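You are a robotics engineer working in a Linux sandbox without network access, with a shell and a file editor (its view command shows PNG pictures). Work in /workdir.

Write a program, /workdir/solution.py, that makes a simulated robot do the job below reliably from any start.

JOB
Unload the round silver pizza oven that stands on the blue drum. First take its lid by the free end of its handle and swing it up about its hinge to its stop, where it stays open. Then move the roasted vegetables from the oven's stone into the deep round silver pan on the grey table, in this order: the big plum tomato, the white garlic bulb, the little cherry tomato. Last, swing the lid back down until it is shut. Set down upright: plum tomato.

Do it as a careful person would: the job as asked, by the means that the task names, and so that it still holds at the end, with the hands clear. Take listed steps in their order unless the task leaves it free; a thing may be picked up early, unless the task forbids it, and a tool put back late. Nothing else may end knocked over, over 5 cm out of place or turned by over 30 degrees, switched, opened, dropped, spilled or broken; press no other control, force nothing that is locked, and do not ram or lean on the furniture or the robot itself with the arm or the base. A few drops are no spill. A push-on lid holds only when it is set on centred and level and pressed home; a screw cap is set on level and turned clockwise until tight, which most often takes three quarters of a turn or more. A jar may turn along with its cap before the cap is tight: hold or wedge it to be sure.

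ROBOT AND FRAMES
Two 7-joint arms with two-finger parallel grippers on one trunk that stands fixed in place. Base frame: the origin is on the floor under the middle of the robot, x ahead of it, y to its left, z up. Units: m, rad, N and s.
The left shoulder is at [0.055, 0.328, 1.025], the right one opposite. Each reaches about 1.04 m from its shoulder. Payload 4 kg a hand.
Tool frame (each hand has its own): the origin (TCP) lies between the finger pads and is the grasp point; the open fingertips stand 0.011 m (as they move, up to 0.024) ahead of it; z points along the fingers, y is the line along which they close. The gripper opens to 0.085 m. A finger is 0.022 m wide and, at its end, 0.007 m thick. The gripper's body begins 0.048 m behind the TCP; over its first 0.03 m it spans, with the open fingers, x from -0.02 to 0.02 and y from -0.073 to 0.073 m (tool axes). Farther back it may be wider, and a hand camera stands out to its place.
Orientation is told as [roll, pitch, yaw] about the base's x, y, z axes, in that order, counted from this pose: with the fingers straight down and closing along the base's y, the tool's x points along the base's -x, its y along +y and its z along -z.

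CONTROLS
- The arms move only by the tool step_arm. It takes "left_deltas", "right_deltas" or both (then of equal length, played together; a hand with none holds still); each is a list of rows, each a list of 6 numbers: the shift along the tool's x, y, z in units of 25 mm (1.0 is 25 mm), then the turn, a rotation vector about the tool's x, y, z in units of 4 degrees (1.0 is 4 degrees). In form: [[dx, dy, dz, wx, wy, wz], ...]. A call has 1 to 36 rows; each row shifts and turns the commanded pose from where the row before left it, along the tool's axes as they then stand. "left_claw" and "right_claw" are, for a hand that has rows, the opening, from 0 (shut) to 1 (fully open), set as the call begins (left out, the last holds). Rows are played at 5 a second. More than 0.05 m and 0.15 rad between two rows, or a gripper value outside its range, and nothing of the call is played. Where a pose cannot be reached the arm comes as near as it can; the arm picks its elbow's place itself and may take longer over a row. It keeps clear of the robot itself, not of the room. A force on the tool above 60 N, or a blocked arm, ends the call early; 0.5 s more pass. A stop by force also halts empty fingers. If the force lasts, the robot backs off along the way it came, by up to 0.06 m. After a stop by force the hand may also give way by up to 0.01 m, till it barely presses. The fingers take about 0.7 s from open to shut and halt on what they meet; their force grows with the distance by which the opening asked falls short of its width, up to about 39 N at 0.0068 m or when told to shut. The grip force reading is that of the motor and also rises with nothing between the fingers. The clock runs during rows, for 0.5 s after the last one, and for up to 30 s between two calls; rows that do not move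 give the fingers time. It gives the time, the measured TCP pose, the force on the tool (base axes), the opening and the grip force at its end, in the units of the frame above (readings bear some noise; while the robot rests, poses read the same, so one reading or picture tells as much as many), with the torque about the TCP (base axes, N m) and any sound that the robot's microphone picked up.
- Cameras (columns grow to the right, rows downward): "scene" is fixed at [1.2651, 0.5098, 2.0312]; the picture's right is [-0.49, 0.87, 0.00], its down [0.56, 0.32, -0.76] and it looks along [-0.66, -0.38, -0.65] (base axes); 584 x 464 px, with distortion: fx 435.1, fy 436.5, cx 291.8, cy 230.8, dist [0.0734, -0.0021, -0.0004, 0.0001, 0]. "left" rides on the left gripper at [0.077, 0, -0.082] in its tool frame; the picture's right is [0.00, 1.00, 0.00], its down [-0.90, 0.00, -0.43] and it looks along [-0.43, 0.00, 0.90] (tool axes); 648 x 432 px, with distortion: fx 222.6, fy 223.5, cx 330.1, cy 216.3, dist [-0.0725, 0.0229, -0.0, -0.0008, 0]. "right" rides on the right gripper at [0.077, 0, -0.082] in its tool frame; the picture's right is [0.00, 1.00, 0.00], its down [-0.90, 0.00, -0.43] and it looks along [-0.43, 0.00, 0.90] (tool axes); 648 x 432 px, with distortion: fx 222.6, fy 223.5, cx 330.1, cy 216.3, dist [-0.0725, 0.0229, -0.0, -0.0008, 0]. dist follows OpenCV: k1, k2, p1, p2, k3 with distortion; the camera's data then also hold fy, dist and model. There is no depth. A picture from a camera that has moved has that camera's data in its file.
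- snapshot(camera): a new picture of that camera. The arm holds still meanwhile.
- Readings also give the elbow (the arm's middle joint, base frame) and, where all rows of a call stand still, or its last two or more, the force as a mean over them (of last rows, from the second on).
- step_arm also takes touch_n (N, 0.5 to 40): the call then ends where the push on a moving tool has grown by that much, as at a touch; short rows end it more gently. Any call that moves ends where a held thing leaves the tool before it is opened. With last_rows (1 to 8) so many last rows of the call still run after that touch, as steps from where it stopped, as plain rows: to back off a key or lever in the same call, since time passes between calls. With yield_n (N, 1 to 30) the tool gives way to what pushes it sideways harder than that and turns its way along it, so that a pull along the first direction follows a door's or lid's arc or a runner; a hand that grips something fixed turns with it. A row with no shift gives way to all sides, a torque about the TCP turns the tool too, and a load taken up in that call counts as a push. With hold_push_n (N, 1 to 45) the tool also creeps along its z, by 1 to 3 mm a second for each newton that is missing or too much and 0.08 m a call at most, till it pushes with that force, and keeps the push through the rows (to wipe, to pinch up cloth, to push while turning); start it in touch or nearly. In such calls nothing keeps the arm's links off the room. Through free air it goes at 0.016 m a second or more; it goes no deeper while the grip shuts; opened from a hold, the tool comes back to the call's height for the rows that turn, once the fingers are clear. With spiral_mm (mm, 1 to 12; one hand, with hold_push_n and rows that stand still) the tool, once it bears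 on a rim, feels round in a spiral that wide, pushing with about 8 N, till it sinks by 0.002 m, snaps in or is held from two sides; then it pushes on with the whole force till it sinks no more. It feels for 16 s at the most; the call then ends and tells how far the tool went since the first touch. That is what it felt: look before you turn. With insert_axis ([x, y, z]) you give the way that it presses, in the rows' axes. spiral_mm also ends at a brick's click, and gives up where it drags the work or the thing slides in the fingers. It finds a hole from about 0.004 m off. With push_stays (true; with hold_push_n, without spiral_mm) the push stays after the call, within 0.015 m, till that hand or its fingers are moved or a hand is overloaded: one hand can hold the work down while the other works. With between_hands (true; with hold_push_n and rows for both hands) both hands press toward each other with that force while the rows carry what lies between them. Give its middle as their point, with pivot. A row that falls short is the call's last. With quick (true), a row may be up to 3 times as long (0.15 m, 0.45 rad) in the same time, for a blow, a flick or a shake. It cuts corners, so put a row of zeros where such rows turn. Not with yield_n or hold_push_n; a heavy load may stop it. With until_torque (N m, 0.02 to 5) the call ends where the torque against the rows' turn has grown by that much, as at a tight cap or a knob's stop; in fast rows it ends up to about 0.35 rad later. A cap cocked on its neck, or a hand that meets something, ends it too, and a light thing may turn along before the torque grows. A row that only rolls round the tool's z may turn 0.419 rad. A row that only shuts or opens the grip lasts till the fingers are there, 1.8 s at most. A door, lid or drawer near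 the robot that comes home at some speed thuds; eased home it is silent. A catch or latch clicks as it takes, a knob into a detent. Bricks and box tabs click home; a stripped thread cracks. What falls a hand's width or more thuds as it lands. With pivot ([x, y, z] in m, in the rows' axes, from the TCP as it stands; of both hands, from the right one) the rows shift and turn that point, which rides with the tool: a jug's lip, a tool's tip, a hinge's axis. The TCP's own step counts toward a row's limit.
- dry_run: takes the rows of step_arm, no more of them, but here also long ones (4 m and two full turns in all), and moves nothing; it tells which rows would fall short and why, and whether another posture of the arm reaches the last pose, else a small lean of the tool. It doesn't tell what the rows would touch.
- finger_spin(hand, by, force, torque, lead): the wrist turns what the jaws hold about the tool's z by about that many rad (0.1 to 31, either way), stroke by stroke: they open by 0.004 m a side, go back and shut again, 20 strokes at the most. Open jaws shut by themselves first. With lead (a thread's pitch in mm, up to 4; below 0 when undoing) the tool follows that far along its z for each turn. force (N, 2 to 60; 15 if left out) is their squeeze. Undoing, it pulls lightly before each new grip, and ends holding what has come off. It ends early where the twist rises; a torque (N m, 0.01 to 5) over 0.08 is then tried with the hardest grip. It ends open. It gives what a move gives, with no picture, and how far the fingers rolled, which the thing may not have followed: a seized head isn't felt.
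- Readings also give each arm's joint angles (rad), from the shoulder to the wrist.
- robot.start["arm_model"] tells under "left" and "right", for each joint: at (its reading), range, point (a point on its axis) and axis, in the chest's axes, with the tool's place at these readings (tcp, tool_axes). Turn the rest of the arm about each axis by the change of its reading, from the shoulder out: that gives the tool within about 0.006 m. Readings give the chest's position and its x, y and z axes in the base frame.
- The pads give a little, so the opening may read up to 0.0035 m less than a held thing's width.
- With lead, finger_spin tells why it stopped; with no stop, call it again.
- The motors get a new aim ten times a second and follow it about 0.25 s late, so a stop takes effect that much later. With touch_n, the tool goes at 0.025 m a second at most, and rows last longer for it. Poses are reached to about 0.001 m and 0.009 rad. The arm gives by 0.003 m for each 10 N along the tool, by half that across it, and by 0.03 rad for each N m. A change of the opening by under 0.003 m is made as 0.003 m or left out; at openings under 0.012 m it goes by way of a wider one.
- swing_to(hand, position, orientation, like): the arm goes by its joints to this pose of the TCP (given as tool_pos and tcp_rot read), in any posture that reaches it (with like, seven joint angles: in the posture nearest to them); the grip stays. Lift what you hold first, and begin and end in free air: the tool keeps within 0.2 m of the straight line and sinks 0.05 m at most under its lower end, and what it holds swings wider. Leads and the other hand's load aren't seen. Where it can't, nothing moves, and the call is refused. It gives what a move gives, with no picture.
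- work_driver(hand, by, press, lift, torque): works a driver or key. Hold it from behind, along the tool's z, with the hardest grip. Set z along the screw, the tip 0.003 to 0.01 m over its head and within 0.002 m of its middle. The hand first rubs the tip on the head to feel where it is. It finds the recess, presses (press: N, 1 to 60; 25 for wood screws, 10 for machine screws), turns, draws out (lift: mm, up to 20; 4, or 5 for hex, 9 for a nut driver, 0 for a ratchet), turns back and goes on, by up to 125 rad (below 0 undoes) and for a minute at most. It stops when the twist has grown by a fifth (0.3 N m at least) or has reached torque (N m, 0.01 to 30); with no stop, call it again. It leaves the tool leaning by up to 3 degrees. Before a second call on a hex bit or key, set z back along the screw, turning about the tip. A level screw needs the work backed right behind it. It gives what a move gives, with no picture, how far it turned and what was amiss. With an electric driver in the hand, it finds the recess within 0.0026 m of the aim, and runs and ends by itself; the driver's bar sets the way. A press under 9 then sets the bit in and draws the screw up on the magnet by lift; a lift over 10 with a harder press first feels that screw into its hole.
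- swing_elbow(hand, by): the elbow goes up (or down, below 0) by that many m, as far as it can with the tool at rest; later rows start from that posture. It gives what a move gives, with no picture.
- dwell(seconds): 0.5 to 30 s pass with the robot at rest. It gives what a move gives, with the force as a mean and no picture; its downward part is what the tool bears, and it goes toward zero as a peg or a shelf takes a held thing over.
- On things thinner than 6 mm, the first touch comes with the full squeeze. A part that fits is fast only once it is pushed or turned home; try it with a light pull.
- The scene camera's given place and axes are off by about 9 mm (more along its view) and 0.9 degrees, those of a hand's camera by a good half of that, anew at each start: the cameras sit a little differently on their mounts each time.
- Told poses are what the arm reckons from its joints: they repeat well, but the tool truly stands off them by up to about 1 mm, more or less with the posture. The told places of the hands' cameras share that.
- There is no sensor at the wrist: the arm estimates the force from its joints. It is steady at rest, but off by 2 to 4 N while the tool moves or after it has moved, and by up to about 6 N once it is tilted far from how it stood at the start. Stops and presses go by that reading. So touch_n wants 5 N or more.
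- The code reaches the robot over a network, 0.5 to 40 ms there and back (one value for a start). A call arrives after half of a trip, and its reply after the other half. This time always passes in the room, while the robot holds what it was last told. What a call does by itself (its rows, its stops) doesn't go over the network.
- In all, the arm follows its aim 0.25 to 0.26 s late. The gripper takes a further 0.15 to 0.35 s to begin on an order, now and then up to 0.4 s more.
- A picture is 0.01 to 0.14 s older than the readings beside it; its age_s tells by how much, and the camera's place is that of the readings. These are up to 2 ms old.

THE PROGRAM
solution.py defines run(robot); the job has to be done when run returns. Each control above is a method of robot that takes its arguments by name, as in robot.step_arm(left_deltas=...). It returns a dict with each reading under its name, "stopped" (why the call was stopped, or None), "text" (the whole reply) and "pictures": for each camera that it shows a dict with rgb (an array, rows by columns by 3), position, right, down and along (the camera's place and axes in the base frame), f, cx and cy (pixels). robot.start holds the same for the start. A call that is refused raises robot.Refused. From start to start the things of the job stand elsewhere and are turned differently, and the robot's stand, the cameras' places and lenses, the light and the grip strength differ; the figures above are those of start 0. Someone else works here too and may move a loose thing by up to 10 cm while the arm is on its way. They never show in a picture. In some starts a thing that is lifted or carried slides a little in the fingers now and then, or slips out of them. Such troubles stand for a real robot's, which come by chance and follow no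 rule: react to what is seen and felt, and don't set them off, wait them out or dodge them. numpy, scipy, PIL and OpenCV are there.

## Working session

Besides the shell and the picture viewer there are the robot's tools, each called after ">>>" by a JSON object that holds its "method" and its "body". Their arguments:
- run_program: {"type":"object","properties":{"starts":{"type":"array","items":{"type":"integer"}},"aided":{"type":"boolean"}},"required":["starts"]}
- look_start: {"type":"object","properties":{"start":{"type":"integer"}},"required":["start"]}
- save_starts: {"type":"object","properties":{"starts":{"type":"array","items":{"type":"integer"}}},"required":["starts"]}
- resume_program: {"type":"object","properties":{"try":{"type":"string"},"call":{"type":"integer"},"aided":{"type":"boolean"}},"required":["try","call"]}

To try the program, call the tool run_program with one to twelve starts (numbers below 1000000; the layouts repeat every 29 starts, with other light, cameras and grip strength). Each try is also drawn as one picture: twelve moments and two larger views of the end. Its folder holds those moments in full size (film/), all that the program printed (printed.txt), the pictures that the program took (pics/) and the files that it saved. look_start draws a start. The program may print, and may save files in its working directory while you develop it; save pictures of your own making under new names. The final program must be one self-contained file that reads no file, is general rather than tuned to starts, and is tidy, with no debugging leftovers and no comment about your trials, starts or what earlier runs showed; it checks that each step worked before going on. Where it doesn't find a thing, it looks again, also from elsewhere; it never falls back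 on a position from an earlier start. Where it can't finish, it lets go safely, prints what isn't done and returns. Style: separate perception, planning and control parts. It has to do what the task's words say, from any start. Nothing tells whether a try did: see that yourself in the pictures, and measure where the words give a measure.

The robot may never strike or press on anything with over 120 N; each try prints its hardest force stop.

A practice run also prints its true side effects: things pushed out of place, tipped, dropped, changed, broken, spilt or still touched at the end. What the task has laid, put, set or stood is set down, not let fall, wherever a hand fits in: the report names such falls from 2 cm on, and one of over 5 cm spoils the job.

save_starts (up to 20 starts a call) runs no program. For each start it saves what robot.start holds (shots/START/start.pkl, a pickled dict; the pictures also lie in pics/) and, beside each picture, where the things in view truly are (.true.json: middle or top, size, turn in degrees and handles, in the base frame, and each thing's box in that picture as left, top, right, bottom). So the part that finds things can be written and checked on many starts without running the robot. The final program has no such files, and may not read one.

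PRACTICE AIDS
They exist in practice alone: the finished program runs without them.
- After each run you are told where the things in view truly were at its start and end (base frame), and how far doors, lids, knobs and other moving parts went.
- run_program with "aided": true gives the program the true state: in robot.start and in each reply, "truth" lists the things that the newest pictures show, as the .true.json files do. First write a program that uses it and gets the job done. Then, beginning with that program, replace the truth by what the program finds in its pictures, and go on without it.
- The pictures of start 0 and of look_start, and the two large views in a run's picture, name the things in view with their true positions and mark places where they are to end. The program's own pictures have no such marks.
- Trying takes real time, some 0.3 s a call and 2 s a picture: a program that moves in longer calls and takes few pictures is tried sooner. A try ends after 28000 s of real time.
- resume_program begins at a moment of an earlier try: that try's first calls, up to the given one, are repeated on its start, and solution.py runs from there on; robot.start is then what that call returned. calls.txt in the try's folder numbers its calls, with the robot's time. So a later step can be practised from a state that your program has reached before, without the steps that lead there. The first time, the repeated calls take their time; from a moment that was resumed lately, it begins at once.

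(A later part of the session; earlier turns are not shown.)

```bash
cd /workdir/dev; sed -n 1,420p p4_ctrl.py
```

```text
# ======================================================================================
# Control
# ======================================================================================

SIDES = ("left", "right")
TOOL_DOWN = np.diag([-1.0, 1.0, -1.0])
ROW_SHIFT, ROW_TURN, MOST_ROWS = 0.025, np.radians(4.0), 36
LEAST_GRIP, FIRM_GRIP = 0.7, 2.2    # N: more than empty fingers read, and enough to carry a vegetable
SIGHT_ERROR = 0.004         # so much of a held thing's seeming slide is put down to the camera


class Trouble(Exception):
    """A step did not work out."""


def other_side(side):
    return SIDES[side == SIDES[0]]


class Rig:
    """The robot's controls and readings, in terms of poses."""

    def __init__(self, robot):
        self.robot = robot
        self.reading = dict(robot.start)
        self.arms = {side: Arm(robot.start, side) for side in SIDES}
        self.aims = {side: self.pose(side) for side in SIDES}
        self.finger_views = {side: [View(robot.start["pictures"][side])] for side in SIDES}
        self.mounts = {side: calibrate_mount(self.finger_views[side]) for side in SIDES}

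    def pose(self, side):
        return (np.array(self.reading[f"{side}_tool_pos"]),
                Rotation.from_euler("xyz", self.reading[f"{side}_tcp_rot"]).as_matrix() @ TOOL_DOWN)

    def joints(self, side):
        return np.array(self.reading[f"{side}_joint angles"])

    def gap(self, side):
        return self.reading[f"{side}_finger_gap"]

    def grip_force(self, side):
        return self.reading[f"{side}_grasp_force"]

    def holds(self, side):
        """Whether the fingers press on something."""
        return self.grip_force(side) > LEAST_GRIP and self.gap(side) > 0.01

    def force(self, side):
        return np.array(self.reading[f"{side}_contact_force"])

    def call(self, control, **arguments):
        """Run a control; returns why it was stopped, if it was."""
        try:
            self.reading.update(getattr(self.robot, control)(**arguments))
        except self.robot.Refused as refusal:
            raise Trouble(f"the robot refused {control}: {refusal}") from refusal
        return self.reading["stopped"]

    def scene_view(self):
        self.call("snapshot", camera="scene")
        return View(self.reading["pictures"]["scene"])

    def view(self, side):
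        """A hand camera's view; the first few with open fingers also tell how the camera is mounted."""
        self.call("snapshot", camera=side)
        view = View(self.reading["pictures"][side], self.gap(side))
        if view.gap > FULL_GAP - 0.0005 and len(self.finger_views[side]) < 3:
            self.finger_views[side].append(view)
            self.mounts[side] = calibrate_mount(self.finger_views[side])
        return view.on_hand(self.mounts[side])

    def play(self, side, poses, step=0.03, angle=0.09, loaded=False, **options):
        """Move the tool straight through the poses; returns why it was stopped, if it was.

        A `loaded` tool stands off its commanded pose, so the rows then start from that one.
        """
        here, rows = self.aims[side] if loaded else self.pose(side), []
        for goal in poses:
            for pose in glide(here, goal, step, angle):
                rows.append([*((pose[0] - here[0]) @ here[1] / ROW_SHIFT).tolist(),
                             *(rotation_between(here[1], pose[1]) @ here[1] / ROW_TURN).tolist()])
                here = pose
        self.aims[side] = here
        for first in range(0, len(rows), MOST_ROWS):
            stopped = self.call("step_arm", **{f"{side}_deltas": rows[first:first + MOST_ROWS]}, **options)
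            if stopped:
                self.aims[side] = self.pose(side)
                return stopped
        return None

    def move(self, side, poses, **options):
        """Move through free air and make sure of having arrived."""
        stopped = self.play(side, poses, **options)
        miss = np.linalg.norm(self.pose(side)[0] - poses[-1][0])
        if stopped or miss > 0.012:
            raise Trouble(f"the {side} hand stayed {miss:.3f} m short of its goal ({stopped or 'out of reach'})")

    def set_gap(self, side, gap):
        """Open or shut the fingers and give them time; returns the opening they came to."""
        self.call("step_arm", **{f"{side}_deltas": [[0.0] * 6] * 3,
                                 f"{side}_claw": float(np.clip(gap / FULL_GAP, 0.0, 1.0))})
        for _ in range(4):
            before = self.gap(side)
            if abs(before - gap) < 0.0007:
                break
            self.call("dwell", seconds=0.5)
            if abs(self.gap(side) - before) < 0.0005:
                break
        return self.gap(side)

    def swing(self, side, joints):
        """Go to a posture by the joints; returns whether the robot did so."""
        position, axes, _, _ = self.arms[side].forward(joints[None])
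        angles = Rotation.from_matrix(axes[0] @ TOOL_DOWN).as_euler("xyz")
        try:
            return not self.call("swing_to", hand=side, position=position[0].tolist(),
                                 orientation=angles.tolist(), like=joints.tolist())
        except Trouble:
            return False


class Job:
    """The steps of the job, each with its checks and its further attempts."""

    def __init__(self, robot):
        self.rig = Rig(robot)
        self.random = np.random.default_rng(0)
        self.world = None
        self.resting = set()
        self.barred = {side: [] for side in SIDES}      # postures that the robot did not get to
        self.way_back = []                              # poses that lead a held thing back to its rest
        self.handled, self.placed = set(), set()        # vegetables once gripped, and those then set down

    # ---- getting the arms about ----

    def planner(self, side, alone=False):
        rig, other = self.rig, other_side(side)
        idle = None if alone else rig.arms[other].centres(rig.joints(other)[None], rig.gap(other))[0]
        return Planner(rig.arms[side], rig.joints(side), idle, self.barred[side], self.random)

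    def make_room(self, side):
        """Draw the hand out of a tight place by short straight moves."""
        for _ in range(3):
            planner, gap = self.planner(side), self.rig.gap(side)
            if planner.arm_clearances(planner.joints[None], gap, self.world)[0, ON_HAND].min() > 0.012:
                return
            pose = planner.back_off(self.world, self.rig.pose(side), gap)
            if pose is None:
                return
            self.rig.play(side, [pose], step=0.015)

    def travel(self, plan):
        """Bring the arm to where the plan begins; returns whether it can go on from there."""
        side = plan.side
        self.resting.discard(side)
        for _ in range(6):
            self.make_room(side)
            planner = self.planner(side)
            way = planner.route(self.world, plan.joints, 0.04) or planner.route(self.world, plan.joints, 0.02)
            if way is None:
                return False
            as_planned = all(self.swing_towards(side, joints) for joints in way[1:])
            if self.planner(side).can_begin(plan):
                return True
            if as_planned:
                break
        return False

    def swing_towards(self, side, goal):
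        """Go to a posture in hops; returns whether the arm kept to them."""
        while True:
            hop = self.planner(side).hop(goal)
            if not self.rig.swing(side, hop):
                self.barred[side].append(hop)
                return False
            if np.abs(self.rig.joints(side) - hop).max() > 0.12:
                return False
            if np.allclose(hop, goal):
                return True

    def rest(self, side):
        if side in self.resting:
            return
        for _ in range(3):
            if any(self.travel(plan) for plan in self.planner(side).rest(self.world)[:2]):
                self.resting.add(side)
                return
        raise Trouble(f"the {side} arm finds no way to a resting place")

    def begin(self, design, purpose, sole=True):
        """Choose the better arm for a motion and bring it to the motion's start; returns the plan.

        design(planner) gives the plans. For a `sole` motion the other arm goes to rest first.
        """
        for _ in range(5):
            plans = []
            for side in SIDES:
                in_the_way = other_side(side) not in self.resting
                plans += [replace(plan, cost=plan.cost + 0.5 * in_the_way)
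                          for plan in design(self.planner(side, alone=sole and in_the_way))]
            plans.sort(key=lambda plan: plan.cost)
            if plans and sole and other_side(plans[0].side) not in self.resting:
                side = plans[0].side
                self.rest(other_side(side))
                plans = design(self.planner(side))
            for plan in plans[:2]:
                if self.travel(plan):
                    if abs(self.rig.gap(plan.side) - plan.stages[0].gap) > 0.002:
                        self.rig.set_gap(plan.side, plan.stages[0].gap)
                    return plan
        raise Trouble(f"no arm finds a way {purpose}")

    def let_go(self):
        """Lead whatever is held back to where it rested, open the fingers and draw back."""
        rig = self.rig
        for side in SIDES:
            if rig.holds(side) and self.way_back:
                rig.play(side, self.way_back[:-1], step=0.015, angle=0.06)
                rig.play(side, self.way_back[-1:], step=0.005, angle=0.06)
            if rig.gap(side) < 0.058:
                rig.set_gap(side, min(rig.gap(side) + 0.035, FULL_GAP))
                rig.play(side, [backed(rig.pose(side), STAND_OFF)], step=0.015)
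        self.way_back = []

    # ---- finding things ----

    def look_at(self, target, distances, rises, facing=None):
        """A hand camera's view of the target; `facing` is the side to see it from at best."""
        plan = self.begin(lambda planner: planner.look(self.world, target, distances, rises, facing),
                          "to have a look", sole=False)
        return self.rig.view(plan.side)

    def locate_oven(self):
        """Spot the oven in the scene camera's picture, and make sure of it from near by."""
        for _ in range(2):
            for _, guess in spot_oven(self.rig.scene_view())[:3]:
                self.world, views = World(guess, doubt=0.045), []
                for angle in (0.0, 0.8, -0.8):
                    views.append(self.look_at(guess.point([0.27, -0.08, 1.1]), (0.35, 0.5), (0.5, 1.2),
                                              turn(UP, angle) @ guess.front))
                    oven = find_shut_oven(views[-2:], guess)
                    if oven is not None:
                        self.world = World(oven)
                        return
        raise Trouble("the oven is not to be seen")

    def locate_pan(self):
        world = self.world
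        for attempt in range(4):
            facing = heading(2.0 * attempt) if attempt else None
            view = self.look_at(world.table_middle(), (0.35, 0.55), (0.7, 1.5), facing)
            pan = find_pan(view, world.oven, world.table_middle(), 0.3)
            if pan is not None:
                world.move_pan(pan)
                return
        raise Trouble("the pan is not to be seen")

    def survey(self, view, held=None, lost=None):
        """Bring the places of the pan and the vegetables up to date; returns the vegetables that the view showed.

        Each is looked for on the ground where it was last, and one that is `lost` on every ground.
        """
        world, seen = self.world, {}
        pan = find_pan(view, world.oven, world.pan, 0.13)
        if pan is not None:
            world.move_pan(pan)
        for ground in world.grounds():
            kinds = [kind for kind in VEGETABLES
                     if kind is not held and kind not in seen and (kind is lost or world.lay_on(kind, ground))]
            seen.update(find_vegetables(view, world.oven, ground, kinds))
        world.vegetables.update(seen)
        return seen

    def locate(self, kind):
        """Look for a vegetable where it was last, and then from several sides wherever it may have got to."""
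        world = self.world
        stone, pan, table = (ground.middle for ground in world.grounds())
        last = world.vegetables.pop(kind).centre if kind in world.vegetables else stone
        handled = kind in self.handled
        targets = [last, pan if handled else stone, stone] + [pan, stone, table] * 3
        for attempt, target in enumerate(targets):
            facing = heading(2.4 * attempt) if attempt > handled else None
            with suppress(Trouble):
                view = self.look_at(target, (0.3, 0.45), (0.7, 1.5), facing)
                if kind in self.survey(view, lost=kind if handled or attempt > 2 else None):
                    return
        raise Trouble(f"the {kind.name} is not to be seen")

    # ---- the lid ----

    def swing_lid(self, end):
        """Bring the lid to one end of its way."""
        for attempt in range(4):
            try:
                views = [self.rig.view(self.work_handle(end, 9.0 + 9.0 * attempt))]
            except Trouble as trouble:
                print(f"Trying the lid again: {trouble}")
                self.let_go()
                views = [self.rig.view(side) for side in SIDES]
            self.locate_lid(views)
            if abs(self.world.lid_angle - end) < LID_TOLERANCE:
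                self.world.lid_angle = end
                return
        raise Trouble("the lid does not go to its end")

    def locate_lid(self, views):
        """See how far the lid stands open, in these views or else in new ones."""
        world = self.world
        for angle in (world.lid_angle, 0.0, LID_STOP, None):
            found = find_lid_angle(views, world.oven, world.lid_angle)
            if found is not None:
                world.lid_angle = found
                return
            if angle is not None:
                handle = world.oven.lid_point(HANDLE_END, angle)
                views = [self.look_at(handle, (0.3, 0.5), (-0.2, 1.0), world.oven.front)]
        raise Trouble("the lid is not to be seen")

    def work_handle(self, end, firmness):
        """Take the handle, swing the lid, let go and draw back; returns the hand that did it."""
        rig, world = self.rig, self.world
        plan = self.begin(lambda planner: planner.swing_lid(world, end), "to swing the lid")
        side = plan.side
        shift = find_handle_shift(rig.view(side), world.oven, world.lid_angle)
        poses = [(position + shift, axes) for position, axes in plan.poses]
        rig.move(side, poses[:1])
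        rig.move(side, poses[1:2], step=0.005, touch_n=15)
        if abs(rig.set_gap(side, 0.0) - 2 * HANDLE_RADIUS) > 0.005:
            raise Trouble("the fingers missed the handle")
        self.follow_arc(side, poses[1:-1], end, firmness)
        self.way_back = []
        rig.set_gap(side, HANDLE_GAP)
        rig.move(side, [backed(rig.pose(side), STAND_OFF)], step=0.02)
        return side

    def follow_arc(self, side, poses, end, firmness):
        """Lead the held handle along its arc, giving way sideways, till it bears on the end with `firmness` N."""
        rig, oven = self.rig, self.world.oven
        sense = 1.0 if end > 0 else -1.0
        held = (oven.lid_point(HANDLE_GRIP, end) - poses[-1][0]) @ poses[-1][1]
        give = np.zeros(3)

        def advance(pose, step):
            nonlocal give
            stopped = rig.play(side, [(pose[0] + give, pose[1])], step=step, angle=0.06, loaded=True)
            if rig.gap(side) < 2 * HANDLE_RADIUS - 0.006:
                raise Trouble("the handle slipped out of the fingers")
            (position, axes), force = rig.pose(side), rig.force(side)
            self.world.lid_angle = float(np.clip(oven.lid_angle(position + axes @ held, HANDLE_GRIP), 0.0, LID_STOP))
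            onward = sense * unit(np.cross(oven.hinge_axis, position - oven.hinge))
            sideways = force - onward * (force @ onward)
            give = give + 0.0002 * unit(sideways) * max(np.linalg.norm(sideways) - 6.0, 0.0)
            return stopped, -force @ onward

        def short_of_end(distance):
            angle = -sense * distance / np.linalg.norm((HANDLE_GRIP - HINGE)[::2])
            return oven.swung(poses[-1][0], angle), turn(oven.hinge_axis, angle) @ poses[-1][1]

        running = 0.0
        for pose in poses[1:-1] + [short_of_end(0.025)]:
            self.way_back.insert(0, rig.pose(side))
            stopped, running = advance(pose, 0.017)
            if stopped and advance(pose, 0.006)[0]:
                raise Trouble("the lid does not move on")
        for distance in np.arange(0.02, -0.051, -0.005):
            before = rig.pose(side)[0]
            stopped, push = advance(short_of_end(distance), 0.003)
            if stopped or (np.linalg.norm(rig.pose(side)[0] - before) < 0.001 and push > max(running, 0.0) + firmness):
                break
        rig.play(side, [rig.pose(side)], step=0.005, loaded=True)

    # ---- the vegetables ----

    def settled(self, kind):
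        thing = self.world.vegetables.get(kind)
        return (thing is not None and kind in self.placed and self.world.in_pan(thing)
                and not (kind.upright and thing.lean() > np.radians(20.0)))

    def deliver(self, kind):
        """Bring one vegetable into the pan, from wherever it lies or comes to lie."""
        if self.world.pan is None:
            self.locate_pan()
        if kind not in self.world.vegetables:
            self.locate(kind)
        for _ in range(8):
            if self.settled(kind):
                return
            try:
                self.set_down(self.pick_up(kind), kind)
            except Trouble as trouble:
                print(f"Trying the {kind.name} again: {trouble}")
                self.let_go()
                self.locate(kind)
        if not self.settled(kind):
            raise Trouble(f"the {kind.name} does not get into the pan")

    def pick_up(self, kind):
        """Take the vegetable and lift it; returns the plan that this began."""
        rig, world = self.rig, self.world
        for _ in range(4):
            planned = world.vegetables[kind]
            plan = self.begin(lambda planner: planner.transfer(world, planned), f"to the {kind.name}")
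            if kind not in self.survey(rig.view(plan.side)):
                raise Trouble("it is not where it was")
            shift = world.vegetables[kind].centre - planned.centre
            if np.linalg.norm(shift) < 0.012:
                break
        else:
            raise Trouble("it does not stay in one place")
        side = plan.side
        hover, grip, lifted = ((position + shift, axes) for position, axes in plan.poses[:3])
        rig.move(side, [hover, backed(grip, 0.045)], step=0.02)
        rig.move(side, [grip], step=0.005, touch_n=8)
        self.survey(rig.view(side))
        if np.linalg.norm(world.vegetables[kind].centre - planned.centre - shift) > 0.007:
            rig.move(side, [hover], step=0.015)
            raise Trouble("it does not lie between the fingers")
        self.handled.add(kind)
```

```bash
cd /workdir/dev; sed -n 420,530p p4_ctrl.py; cat e6.py; cat aid.py; cat inject.py
```

```text
        self.handled.add(kind)
        self.placed.discard(kind)
        self.way_back = [(grip[0] + 0.015 * UP, grip[1]), grip]
        rig.set_gap(side, kind.grip)
        if rig.grip_force(side) < FIRM_GRIP:
            rig.set_gap(side, kind.opening)
            rig.set_gap(side, kind.grip - 0.002)
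        self.check_hold(side)
        rig.move(side, [lifted], step=0.015)
        self.way_back.insert(0, lifted)
        self.check_hold(side)
        return plan

    def check_hold(self, side):
        if not self.rig.holds(side):
            raise Trouble("it is not between the fingers")

    def set_down(self, plan, kind):
        """Carry the held vegetable over the pan, lower it onto the pan's floor and let it go."""
        rig, world, side = self.rig, self.world, plan.side
        over = plan.poses[3]
        held = world.vegetables[kind]
        offset = (held.centre - self.way_back[-1][0]) @ self.way_back[-1][1]
        rig.move(side, [over], step=0.03, angle=0.08)
        self.way_back.insert(0, over)
        for _ in range(4):
            held = self.inspect(side, kind, offset)
            pan = world.pan
            plans = self.planner(side).set_down(world, held, rig.pose(side))
            if not plans:
                raise Trouble("there is no way down into the pan")
            _, over, down, _ = plans[0].poses
            rig.move(side, [over, (down[0] + 0.025 * UP, down[1])], step=0.025)
            held = self.inspect(side, kind, offset)
            if flat_distance(world.pan, pan) < PAN_PLAY:
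                break
            rig.move(side, [over], step=0.025)
        else:
            raise Trouble("the pan does not stay in one place")
        position, axes = rig.pose(side)
        drop = min(held.centre[2] - kind.waist - PAN_FLOOR - 0.001, position[2] - down[0][2] + 0.002)
        rig.play(side, [(position - drop * UP, axes)], step=0.004, touch_n=5)
        self.check_hold(side)
        self.way_back = []
        rig.set_gap(side, kind.opening)
        self.placed.add(kind)
        world.vegetables[kind] = Vegetable(kind, level(held.centre, PAN_FLOOR + kind.waist))
        rig.move(side, [backed(rig.pose(side), STAND_OFF)], step=0.015)
        if kind not in self.survey(rig.view(side)):
            self.locate(kind)

    def inspect(self, side, kind, offset):
        """Look at the held vegetable and at the pan under it; returns the vegetable."""
        self.check_hold(side)
        view, pose = self.rig.view(side), self.rig.pose(side)
        held = find_held(view, kind, pose, offset)
        self.survey(view.without(body_outline(kind, held.centre, view.position, 1.2)), held=kind)
        slide = held.centre - pose[0] - pose[1] @ offset
        return replace(held, centre=held.centre - unit(slide) * min(np.linalg.norm(slide), SIGHT_ERROR))

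    def check_pan(self):
        """Look the pan over, and set right whatever is not as it should be."""
        seen = self.survey(self.look_at(self.world.pan, (0.28, 0.42), (0.9, 1.5)))
        for kind in VEGETABLES:
            if kind not in seen:
                self.locate(kind)
            self.deliver(kind)

    # ---- the whole job ----

    def open_oven(self):
        self.locate_oven()
        self.swing_lid(LID_STOP)

    def clear_hands(self):
        for side in SIDES:
            self.rest(side)

    def attempt(self, what, step, *arguments):
        """Do one step; if it fails, let go safely and tell so. Returns whether it is done."""
        try:
            step(*arguments)
            return True
        except Trouble as trouble:
            print(f"Not done: {what} ({trouble}).")
        with suppress(Trouble):
            self.let_go()
        return False

    def run(self):
        if not self.attempt("opening the oven, and all that comes after it", self.open_oven):
            return
        done = [self.attempt(f"moving the {kind.name} into the pan", self.deliver, kind) for kind in VEGETABLES]
        done.append(all(done) and self.attempt("the last check of the pan", self.check_pan))
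        done.append(self.attempt("shutting the lid", self.swing_lid, 0.0))
        done.append(self.attempt("bringing the hands to rest", self.clear_hands))
        if all(done):
            print("Done: the vegetables are in the pan and the lid is shut.")


def run(robot):
    Job(robot).run()
import numpy as np, cv2, time
def width(robot,h):
    p=robot.snapshot(camera=h)['pictures'][h]; im=np.asarray(p['rgb']).astype(np.float32)[200:340,260:400]
    im=cv2.resize(im,None,fx=4,fy=4,interpolation=cv2.INTER_CUBIC); m=(im[...,0]+4)>1.7*(im[...,1]+4)
    n,l,s,c=cv2.connectedComponentsWithStats(m.astype(np.uint8)); i=1+np.argmax(s[1:,4]); return float(s[i,2]/4)
def grip(robot,h,w,rows=3):
    return robot.step_arm(**{h+'_deltas':[[0]*6]*rows,h+'_claw':w/0.085})
def show(r,h): return f"{r['time']}:{r[h+'_finger_gap']}/{r[h+'_grasp_force']}"+(' STOP '+r['stopped'] if r['stopped'] else '')
def run(robot):
    h='right'; print('px',width(robot,h))
    for w in (0.025,)*16+(0.0254,)*6+(0.0245,0.024,0.0235,0.023,0.0225,0.022,0.021,0.020):
        r=grip(robot,h,w); out=[show(r,h),show(robot.dwell(seconds=0.5),h)]; grip(robot,h,0.06)
        print(w,*out,*(['px',width(robot,h)] if r['stopped'] or w<0.025 else []))

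# ---------------- development only: truth in place of perception, and logging ----------------
import pickle as _pk, time as _tm
np.set_printoptions(precision=3, suppress=True, linewidth=200)
_T = {}; _LOG = []; _N = [0]
_call = Rig.call
def _logged(self, control, **a):
    _N[0] += 1; _j0 = self.joints(a['hand']) if control == 'swing_to' else 0
    try: r = _call(self, control, **a)
    except Trouble as t: print('TROUBLE refused', _N[0], control, _j0, np.array(a.get('like', 0)), t); raise
    R = self.reading
    _T.update({t['name']: t for t in R.get('truth') or []})
    if control == 'snapshot':
        cam = a['camera']
        d = {k: v for k, v in R.items() if k not in ('pictures', 'arm_model')}
        d['picture'] = {k: v for k, v in R['pictures'][cam].items() if k != 'rgb'}; d['camera'] = cam; d['mount'] = getattr(self, 'mounts', {}).get(cam)
        import sys; f = sys._getframe(); names = []
        while f: names.append(f.f_code.co_name); f = f.f_back
        d['stack'] = names; d['n'] = _N[0]; _LOG.append(d); _pk.dump(_LOG, open('views.pkl', 'wb'))
        print(_N[0], 'snap', cam, names[3:6])
    else:
        h = a.get('hand') or next((k.split('_')[0] for k in a if k.endswith('_deltas')), None)
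        if control == 'swing_to': print(_N[0], 'swing', h, 'dev', round(float(np.abs(self.joints(h) - a['like']).max()), 3), 't', R['time'], r or '', *(['from', _j0, 'like', np.array(a['like']), 'got', self.joints(h), 'elbow', np.linalg.norm(np.diff(self.arms[h].centres(np.array([self.joints(h), a['like']]), 0.08), axis=0), axis=-1).max().round(3)] if np.abs(self.joints(h) - a['like']).max() > 0.1 else []))
        elif h: print(_N[0], control, h, len(a[h + '_deltas']), a.get(h + '_claw', ''), 'p', self.pose(h)[0], 'lag', ((self.aims[h][0] - self.pose(h)[0]) * 1000).round(1), 'F', self.force(h), 'gap', self.gap(h), R[h + '_grasp_force'], 'lift %.1f' % self.arms[h].lift(self.joints(h)[None])[0], 't', R['time'], (r or '')[:70], R.get('sound', R.get('sounds', '')), R['text'][:R['text'].find('time')][:300] if np.linalg.norm(self.aims[h][0] - self.pose(h)[0]) > .008 and any(map(any, a[h + '_deltas'])) else '')
    return r
Rig.call = _logged
_begin = Job.begin
def _b(self, design, purpose, sole=True):
    t = _tm.process_time(); p = _begin(self, design, purpose, sole); print('PLAN', p.joints, purpose, p.side, round(p.cost, 2), round(p.ease, 2), 'z', p.poses[0][1][:, 2], f'{_tm.process_time() - t:.1f}s'); return p
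Job.begin = _b
_init = Job.__init__
def _i(self, robot):
    _init(self, robot); _T.update({t['name']: t for t in robot.start.get('truth') or []})
Job.__init__ = _i
def _true_oven():
    l = _T['pizza oven lid']; yaw = np.arctan2(l['axis'][1], l['axis'][0]) + np.pi / 2
    yaw = np.radians(127) + np.round((yaw - np.radians(127)) / (np.pi / 4)) * np.pi / 4
    c = np.array(l['pivot']) + 0.269 * heading(yaw); return Oven(c[0], c[1], yaw)
def _veg(kind):
    t = _T[kind.name]; c = np.array(t['centre'])
    if kind is GARLIC: c[2] -= 0.0255 - kind.waist
    return Vegetable(kind, c)

import builtins as _bi
_F = open('log.txt', 'w')
def print(*a):
    _bi.print(*a, file=_F, flush=True)
    if a and isinstance(a[0], str) and a[0][:3] in ('Try', 'TRO', 'lid', 'Not', 'Don'): _bi.print(*a)

def _spy(name, show):
    f = globals()[name]
    def g(*a):
        DBG[:] = []; DBG2[:] = []; t = _tm.process_time(); r = f(*a)
        try: s = show(r, *a)
        except KeyError as e: s = f'{r} (no truth {e})'
        print('   ', name, s, f'{_tm.process_time() - t:.1f}s'); return r
    globals()[name] = g
def _err(k, c):
    return ((c - _veg(k).centre) * 1000).round(1) if k.name in _T else c
def _lean(k):
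    c = np.array(_T[k.name]['corners']); n = unit(np.cross(c[1] - c[0], c[3] - c[0])); return round(float(np.degrees(np.arccos(abs(n[2])))))
_spy('find_shut_oven', lambda r, *a: f'{r and ((r.place - _true_oven().place) * [1000, 1000, 57.3]).round(1)} {np.round(DBG, 2)} guess {((a[1].place - _true_oven().place) * [1000, 1000, 57.3]).round(1)}')
_spy('find_handle_shift', lambda r, *a: f'{(r * 1000).round(1)} {np.round(DBG, 2)}')
_spy('find_lid_angle', lambda r, *a: f"{r and round(np.degrees(r), 1)} {np.round(DBG, 2)} true {_T['pizza oven lid']['now']}")
_spy('find_pan', lambda r, *a: f"{None if r is None else ((r - _T['deep pizza pan']['centre'])[:2] * 1000).round(1)} {np.round(DBG, 2)} true {_T['deep pizza pan']['centre']}")
_spy('find_vegetables', lambda r, *a: ' | '.join(f"{k.name[:4]} {s:.2f}" + (f" {_err(k, c)}" + (f' lean {np.degrees(r[k].lean()):.0f}/{_lean(k)}' if k.upright else '') if k in r else '') for k, s, c in DBG2) + (f" true {[_T.get(k.name, {}).get('centre') for k in VEGETABLES]}" if DBG2 else ''))
_spy('find_held', lambda r, v, k, pose, off: f"{k.name[:4]} {_err(k, r.centre)} slid {((_veg(k).centre - pose[0] - pose[1] @ off) * 1000).round(1)} {[round(float(x[1]), 2) for x in DBG2]}" + (f' lean {np.degrees(r.lean()):.0f}/{_lean(k)}' if k.upright else ''))

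# ---- development only: deliberate slips ----
_slipped = set()
def _slip(job, side, kind):
    _slipped.add(kind); print('TROUBLE injected slip', kind.name)
    job.rig.set_gap(side, kind.opening); job.rig.set_gap(side, kind.grip)
def _early(kind):
    return (kind is CHERRY) != (abs(_T['deep pizza pan']['centre'][0] - 0.65) < 0.002)
_pick = Job.pick_up
def _p(self, kind):
    plan = _pick(self, kind)
    if kind not in _slipped and _early(kind): _slip(self, plan.side, kind); self.check_hold(plan.side)
    return plan
Job.pick_up = _p
_inspect = Job.inspect
def _in(self, side, kind, offset):
    if kind not in _slipped: _slip(self, side, kind)
    return _inspect(self, side, kind, offset)
Job.inspect = _in
```

```bash
cd /workdir/dev; cat p3_plan.py | sed -n 1,330p
```

```text
# ======================================================================================
# Planning
# ======================================================================================

# Spheres that cover the hand (x, y, z and radius in the tool frame) and one open finger.
HAND_SPHERES = np.array([
    [0, 0, -0.260, 0.055], [0, 0, -0.210, 0.044], [0, 0, -0.160, 0.044], [0, 0, -0.110, 0.046],
    [0.082, 0, -0.098, 0.028], [0.066, 0.025, -0.152, 0.030], [0.066, -0.025, -0.152, 0.030],
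    [-0.04, 0, -0.100, 0.030], [0, 0.044, -0.066, 0.028], [0, -0.044, -0.066, 0.028]])
FINGER_SPHERES = np.array([[0, 0.055, -0.028, 0.018], [0, 0.047, -0.001, 0.012]])
LINK_RADII = np.array([0.058, 0.048, 0.058, 0.068, 0.058, 0.05, 0.042, 0.046, 0.056])
RADII = np.concatenate([LINK_RADII, HAND_SPHERES[:, 3], FINGER_SPHERES[:, 3], FINGER_SPHERES[:, 3]])
AMPLE = np.repeat([0.05, 0.03, 0.012], [len(LINK_RADII), len(HAND_SPHERES), 2 * len(FINGER_SPHERES)])
GROUND_GIVE = np.where(AMPLE < 0.02, 0.01, 0.0)      # the fingers are meant to come near the ground
ON_HAND = slice(len(LINK_RADII), None)
WRIST_BACK, WRIST_REACH = 0.31, 0.733
ARM_WEIGHTS = 9.81 * np.array([1.98, 2.02, 1.17])    # N, lumped at the elbow, the wrist and the tool
SHOULDER_TORQUE = 32.0      # N m, the most that the shoulder's motor gives
LID_LOAD = 17.0             # N that the arm should have to spare when it raises the lid
LID_SECTION = np.array([[0.258, 1.08], [0.245, 1.19], [0.20, 1.212], [0.0, 1.212]])

HANDLE_GRIP = HANDLE_END + 0.028 * unit(HANDLE_ROOT - HANDLE_END)
HANDLE_GAP = 0.066          # opening with which the fingers come to the handle
STAND_OFF = 0.085           # length of the straight last part of an approach
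CARRY_RISE = 0.07           # how far over the stone a vegetable is carried
TIP_CLEARANCE = 0.004       # fingertips over the ground when they close on a vegetable
PAN_PLAY = 0.022            # two sightings of the pan that differ by more mean that it has been moved
LEAST_EASE = 0.2
PAD_HALF_WIDTH = 0.011
DELIVERY_RANGES = ((-2.0, 2.0), (-0.12, 0.12), (-0.12, 0.12))
RULED_OUT = 20.0
FULL_TURN = (-3.3, 3.3)
TRAVEL_COST = 0.04 * np.array([1.0, 1.0, 0.7, 0.7, 0.5, 0.5, 0.3])


def rotation_between(start, end):
    """Rotation vectors, in the base's axes, that turn one set of axes into the other."""
    turned = end @ np.swapaxes(start, -1, -2)
    sine = 0.5 * (turned[..., [2, 0, 1], [1, 2, 0]] - turned[..., [1, 2, 0], [2, 0, 1]])
    cosine = 0.5 * (np.trace(turned, axis1=-2, axis2=-1) - 1)
    return unit(sine) * np.arctan2(np.linalg.norm(sine, axis=-1), cosine)[..., None]


def glide(start, end, step, angle):
    """The poses after `start` on the straight way to `end`; a pose is (position, axes)."""
    shift, spin = end[0] - start[0], rotation_between(start[1], end[1])
    angles = np.linalg.norm(spin, axis=-1)
    count = int(max(np.linalg.norm(shift, axis=-1).max() / step, angles.max() / angle)) + 1
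    return [(start[0] + share * shift, turn(spin, share * angles) @ start[1])
            for share in np.arange(1, count + 1) / count]


def backed(pose, distance):
    """The pose drawn back along the fingers."""
    return pose[0] - distance * pose[1][..., 2], pose[1]


def strain(ease):
    """The cost of moving with so little ease."""
    return 2 * (1 - np.sqrt(np.maximum(ease, LEAST_EASE))) + 4 * np.maximum(LEAST_EASE - ease, 0.0)


def tip_length(gap):
    """How far the fingertips stand ahead of the tool's origin."""
    return 0.011 + 0.013 * np.sqrt(max(1 - gap / FULL_GAP, 0.0))


def hand_centres(position, axes, gap):
    finger = FINGER_SPHERES[:, :3] + [0.0, (gap - FULL_GAP) / 2, tip_length(gap) - tip_length(FULL_GAP)]
    local = np.concatenate([HAND_SPHERES[:, :3], finger, finger * [1, -1, 1]])
    return position[..., None, :] + local @ np.swapaxes(axes, -1, -2)


class Arm:
    """The kinematics of one arm; every method takes a stack of postures."""

    def __init__(self, start, side):
        model = start["arm_model"][side]
        chest, chest_axes = np.array(start["chest position"]), np.array(start["chest axes"])
        self.side = side
        self.known_joints = np.array(model["at"])
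        self.low, self.high = np.array(model["range"]).T
        self.pivots = chest + np.array(model["point"]) @ chest_axes
        self.spindles = unit(np.array(model["axis"]) @ chest_axes)
        self.tool = chest + np.array(model["tcp"]) @ chest_axes
        self.tool_axes = Rotation.from_matrix((np.array(model["tool_axes"]) @ chest_axes).T).as_matrix()
        self.shoulder = self.pivots[1]
        self.crosses = np.array([np.cross(np.eye(3), spindle) for spindle in self.spindles])

    def forward(self, joints):
        """The tool's position and axes, and each joint's pivot and axis."""
        change = (joints - self.known_joints)[..., None, None]
        turns = np.eye(3) + np.sin(change) * self.crosses + (1 - np.cos(change)) * (self.crosses @ self.crosses)
        axes, shift, pivots, spindles = np.eye(3)[None], np.zeros((len(joints), 3)), [], []
        for index, (pivot, spindle) in enumerate(zip(self.pivots, self.spindles)):
            pivots.append(axes @ pivot + shift)
            axes = axes @ turns[:, index]
            spindles.append(axes @ spindle)
            shift = pivots[-1] - axes @ pivot
        return axes @ self.tool + shift, axes @ self.tool_axes, np.stack(pivots, 1), np.stack(spindles, 1)

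    def solve(self, joints, pose, rounds, slack=0.0):
        """Go towards a pose with the least joint motion, as the robot does.

        Returns the joints, the remaining miss and how far they are from a singular posture.
        """
        for _ in range(rounds + 1):
            reached = joints
            position, axes, pivots, spindles = self.forward(joints)
            moves = np.concatenate([np.cross(spindles, position[:, None] - pivots), 0.3 * spindles], axis=2)
            miss = np.concatenate([pose[0] - position, 0.3 * rotation_between(axes, pose[1])], axis=1)
            gram = np.swapaxes(moves, 1, 2) @ moves
            step = (moves @ np.linalg.solve(gram + 2e-5 * np.eye(6), miss[..., None]))[..., 0]
            step /= np.maximum(2 * np.abs(step).max(axis=1, keepdims=True), 1.0)
            joints = np.clip(joints + step, self.low + slack, self.high - slack)
        return reached, np.linalg.norm(miss, axis=1), np.sqrt(np.abs(np.linalg.eigvalsh(gram)[:, 0]))

    def lift(self, joints):
        """The weight (N) that the tool can raise before the shoulder's motor is at its limit."""
        position, _, pivots, spindles = self.forward(joints)
        arms = np.stack([pivots[:, 3], pivots[:, 5], position], axis=1) - pivots[:, 1:2]
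        levers = np.sum(np.cross(arms, UP) * spindles[:, 1:2], axis=-1)
        return (SHOULDER_TORQUE - np.abs(levers @ ARM_WEIGHTS)) / np.maximum(np.abs(levers[:, 2]), 0.1)

    def slack(self, joints):
        return np.minimum(joints - self.low, self.high - joints).min(axis=-1)

    def centres(self, joints, gap):
        """The centres of the spheres that cover the arm and its hand."""
        position, axes, pivots, _ = self.forward(joints)
        upper = np.linspace(pivots[:, 1], pivots[:, 3], 5, axis=1)[:, 1:]
        fore = np.linspace(pivots[:, 3], pivots[:, 5], 6, axis=1)[:, 1:]
        return np.concatenate([upper, fore, hand_centres(position, axes, gap)], axis=1)


def outside(*excesses):
    """Signed distance to a shape, from how far a point exceeds it in each direction."""
    return np.sqrt(sum(np.maximum(e, 0) ** 2 for e in excesses)) + np.minimum(reduce(np.maximum, excesses), 0)


def box_distance(points, low, high):
    return outside(*(np.maximum(low[i] - points[..., i], points[..., i] - high[i]) for i in range(3)))


def segment_distance(points, start, end):
    way = end - start
    share = np.clip(np.sum((points - start) * way, axis=-1) / np.sum(way * way, axis=-1), 0.0, 1.0)
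    return np.linalg.norm(points - start - share[..., None] * way, axis=-1)


@dataclass
class World:
    """What is known of the things; `doubt` is how far the oven may be off its place."""
    oven: Oven
    doubt: float = 0.0
    lid_angle: float = 0.0
    pan: np.ndarray = None
    vegetables: dict = field(default_factory=dict)

    def room_axes(self):
        return turn(UP, self.oven.place[2] + ROOM_TURN)

    def in_room(self, points):
        return (points - self.oven.centre) @ self.room_axes()

    def table_middle(self):
        return self.oven.centre + self.room_axes() @ PAN_ZONE.mean(axis=0) * [1, 1, 0] + PAN_RIM_HEIGHT * UP

    def in_pan(self, thing):
        return (self.pan is not None and flat_distance(thing.centre, self.pan) < PAN_RADIUS - thing.kind.radius
                and thing.centre[2] < PAN_RIM_HEIGHT + thing.kind.radius)

    def grounds(self):
        """Where vegetables can lie: the stone, the pan's floor and the table round the pan."""
        def disc(middle, radius):
            return Ground(middle, radius, lambda points: flat_distance(points, middle) < radius - 0.005)

        def on_table(points):
            room = level(self.in_room(points), TABLE_HEIGHT - 0.05)
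            return ((box_distance(room, *ROOM_BOXES[0]) < -0.015) & (box_distance(room, *ROOM_BOXES[1]) > 0.015)
                    & (flat_distance(points, self.pan) > PAN_RADIUS + 0.01))

        return (disc(level(self.oven.centre, STONE_HEIGHT), STONE_RADIUS),
                disc(level(self.pan, PAN_FLOOR), PAN_FLOOR_RADIUS),
                Ground(level(self.table_middle(), TABLE_HEIGHT), 0.33, on_table, clutter=0.15))

    def lay_on(self, kind, ground):
        """Whether a vegetable was last on this ground; one that was never seen is taken to be on the stone."""
        foot = self.vegetables[kind].centre[2] - kind.waist if kind in self.vegetables else STONE_HEIGHT
        return abs(foot - ground.middle[2]) < 0.001

    def move_pan(self, centre):
        """Give the pan a new place; what lies in it goes along."""
        for kind, thing in self.vegetables.items():
            if self.in_pan(thing) and flat_distance(centre, self.pan) > PAN_PLAY:
                self.vegetables[kind] = replace(thing, centre=thing.centre + centre - self.pan)
        self.pan = centre

    def distance(self, points, give=0.0):
        """How far the points are from everything but the robot, with the ground `give` lower."""
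        room, height = self.in_room(points + np.multiply.outer(give, UP)), points[..., 2]
        distances = [box_distance(room, *box) for box in ROOM_BOXES]
        distances += [outside(flat_distance(room, post) - post[2], height - post[3]) for post in ROOM_POSTS]
        out = flat_distance(points, self.oven.centre)
        distances += [outside(out - FLANGE_OUTER - 0.01, height + give - STONE_HEIGHT),
                      outside(FLANGE_INNER - out, out - FLANGE_OUTER, height - FLANGE_HEIGHT)]
        shut = (self.oven.swung(points, -self.lid_angle) - self.oven.centre) @ self.oven.axes
        section = np.stack([np.hypot(shut[..., 0], shut[..., 1]), shut[..., 2]], axis=-1)
        distances += [segment_distance(section, a, b) - 0.011 for a, b in zip(LID_SECTION, LID_SECTION[1:])]
        distances.append(segment_distance(shut, 1.8 * HANDLE_ROOT - 0.8 * HANDLE_END, HANDLE_END) - HANDLE_RADIUS)
        if self.pan is None:
            distances.append(box_distance(room, *PAN_ZONE))
        else:
            out = flat_distance(points, self.pan)
            distances += [outside(out - PAN_RADIUS, height + give - PAN_FLOOR),
                          outside(np.abs(out - PAN_RADIUS) - 0.008, height - PAN_RIM_HEIGHT)]
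        distances += [np.linalg.norm(points - thing.centre, axis=-1) - thing.kind.radius - 0.006
                      for thing in self.vegetables.values()]
        return reduce(np.minimum, distances) - self.doubt

    def without(self, kind):
        return replace(self, vegetables={k: thing for k, thing in self.vegetables.items() if k is not kind})

    def in_sight(self, eyes, target):
        """Whether nothing stands between each eye and the target."""
        sure = replace(self, doubt=0.0, pan=self.table_middle(), vegetables={})
        return sure.distance(np.linspace(eyes, target, 16)[:-3]).min(axis=0) > 0.0


@dataclass
class Stage:
    """One key pose of a motion, for each of its alternatives, with the opening and the world there."""
    pose: tuple
    gap: float
    world: World
    load: float = 4.0

    def only(self, index):
        return replace(self, pose=(self.pose[0][index], self.pose[1][index]))


@dataclass
class Plan:
    """A motion of one arm: the posture to begin in and its stages."""
    side: str
    joints: np.ndarray
    stages: list
    cost: float
    ease: float

    @property
    def poses(self):
        return [stage.pose for stage in self.stages]


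def grip_offset(kind, axes):
    """Where in the tool frame to have a vegetable's middle: deep on the pads, the tips off the ground."""
    sine, cosine = np.abs(axes[:, 2, 0]), np.maximum(-axes[:, 2, 2], 0.05)
    spare = kind.waist - TIP_CLEARANCE
    from_side = np.minimum(spare / (sine + cosine) + 0.004 * (1 - sine) ** 4, PAD_HALF_WIDTH)
    from_tip = np.minimum((spare - from_side * sine) / cosine, 0.017)
    return np.stack([(from_side - PAD_HALF_WIDTH) * np.sign(axes[:, 2, 0]), np.zeros(len(axes)),
                     tip_length(2 * kind.radius) - from_tip], axis=-1)


def delivery(world, thing, carried, offset, choices):
    """The stages over the pan, on its floor and drawn back, and their costs.

    `offset` is the vegetable's middle in the tool frame; choices are a turn about the vertical
    and a place relative to the pan's middle. A leaning vegetable is righted on the way.
    """
    kind = thing.kind
    spot = level(world.pan, PAN_FLOOR + kind.waist) + level(choices[:, 1:], 0.0)
    axes = turn(UP, choices[:, 0]) @ thing.righting() @ carried[1]
    down = (spot - (axes @ offset[..., None])[..., 0], axes)
    over = (level(down[0], 0.0) + carried[0] * UP, axes)
    lowest = (down[0][:, 2] + axes[:, 2, 2] * tip_length(2 * kind.radius)
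              - np.abs(axes[:, 2, :2]) @ [PAD_HALF_WIDTH, kind.opening / 2 + 0.007])
    off_middle = flat_distance(spot, world.pan)
    costs = (0.1 * np.abs(choices[:, 0]) + 2 * off_middle + 100 * np.maximum(off_middle - 0.1, 0.0)
             + 100 * np.maximum(ROOM_BOXES[0, 0, 0] + 0.05 - world.in_room(spot)[:, 0], 0.0)
             + 1000 * np.maximum(PAN_FLOOR + 0.002 - lowest, 0.0))
    for other in world.vegetables.values():
        apart = flat_distance(spot, other.centre) - kind.radius - other.kind.radius
        costs += 30 * np.maximum(0.045 - apart, 0.0) + RULED_OUT * (apart < 0.015)
    return [Stage(pose, kind.opening, world) for pose in (over, down, backed(down, STAND_OFF))], costs


class Planner:
    """Finds motions for one arm.

    `idle` holds the sphere centres of the other arm, if it counts; `barred` lists postures to keep off.
    """

    def __init__(self, arm, joints, idle, barred, random):
        self.arm, self.joints, self.idle, self.random = arm, joints, idle, random
        self.barred = np.reshape(barred, (-1, 7))

    # ---- judging postures ----

    def clearances(self, centres, world):
        """The free space round each sphere; the last ones are those of the hand."""
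        distances = [world.distance(centres, GROUND_GIVE[-centres.shape[-2]:])]
        distances += [box_distance(centres, *box) for box in TRUNK_BOXES]
        distances.append(segment_distance(centres, self.arm.pivots[0] * [1, -1, 1], self.arm.shoulder * [1, -1, 1])
                         - 0.07)
        if self.idle is not None:
            squares = np.sum(centres ** 2, -1)[..., None] - 2 * centres @ self.idle.T + np.sum(self.idle ** 2, -1)
            distances.append((np.sqrt(np.abs(squares)) - RADII[:len(self.idle)]).min(axis=-1) - 0.01)
        return reduce(np.minimum, distances) - RADII[-centres.shape[-2]:]

    def arm_clearances(self, joints, gap, world):
        centres = self.arm.centres(joints, gap)
        clear = self.clearances(centres, world)
        for start, end in ((level(self.arm.pivots[0], 0.8), self.arm.shoulder), (self.arm.shoulder, centres[:, 2:3])):
            own = segment_distance(centres[:, ON_HAND], start, end) - RADII[ON_HAND] - 0.06
            clear[:, ON_HAND] = np.minimum(clear[:, ON_HAND], own)
        return clear

    def allowed(self, joints):
        """Whether postures keep off the barred ones."""
        reach = np.minimum(0.7 * np.abs(self.joints - self.barred).max(axis=1), 0.35)
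        return np.all(np.abs(joints[:, None] - self.barred).max(axis=2) >= reach, axis=1)

    def ease(self, joints, miss, agility, stage):
        """From 0 to 1: how far postures are from collisions, joint limits and singularities."""
        room = (self.arm_clearances(joints, stage.gap, stage.world) / AMPLE).min(axis=1)
        ease = reduce(np.minimum, [room, (self.arm.slack(joints) - 0.11) / 0.25, (agility - 0.008) / 0.05, 1.0])
```

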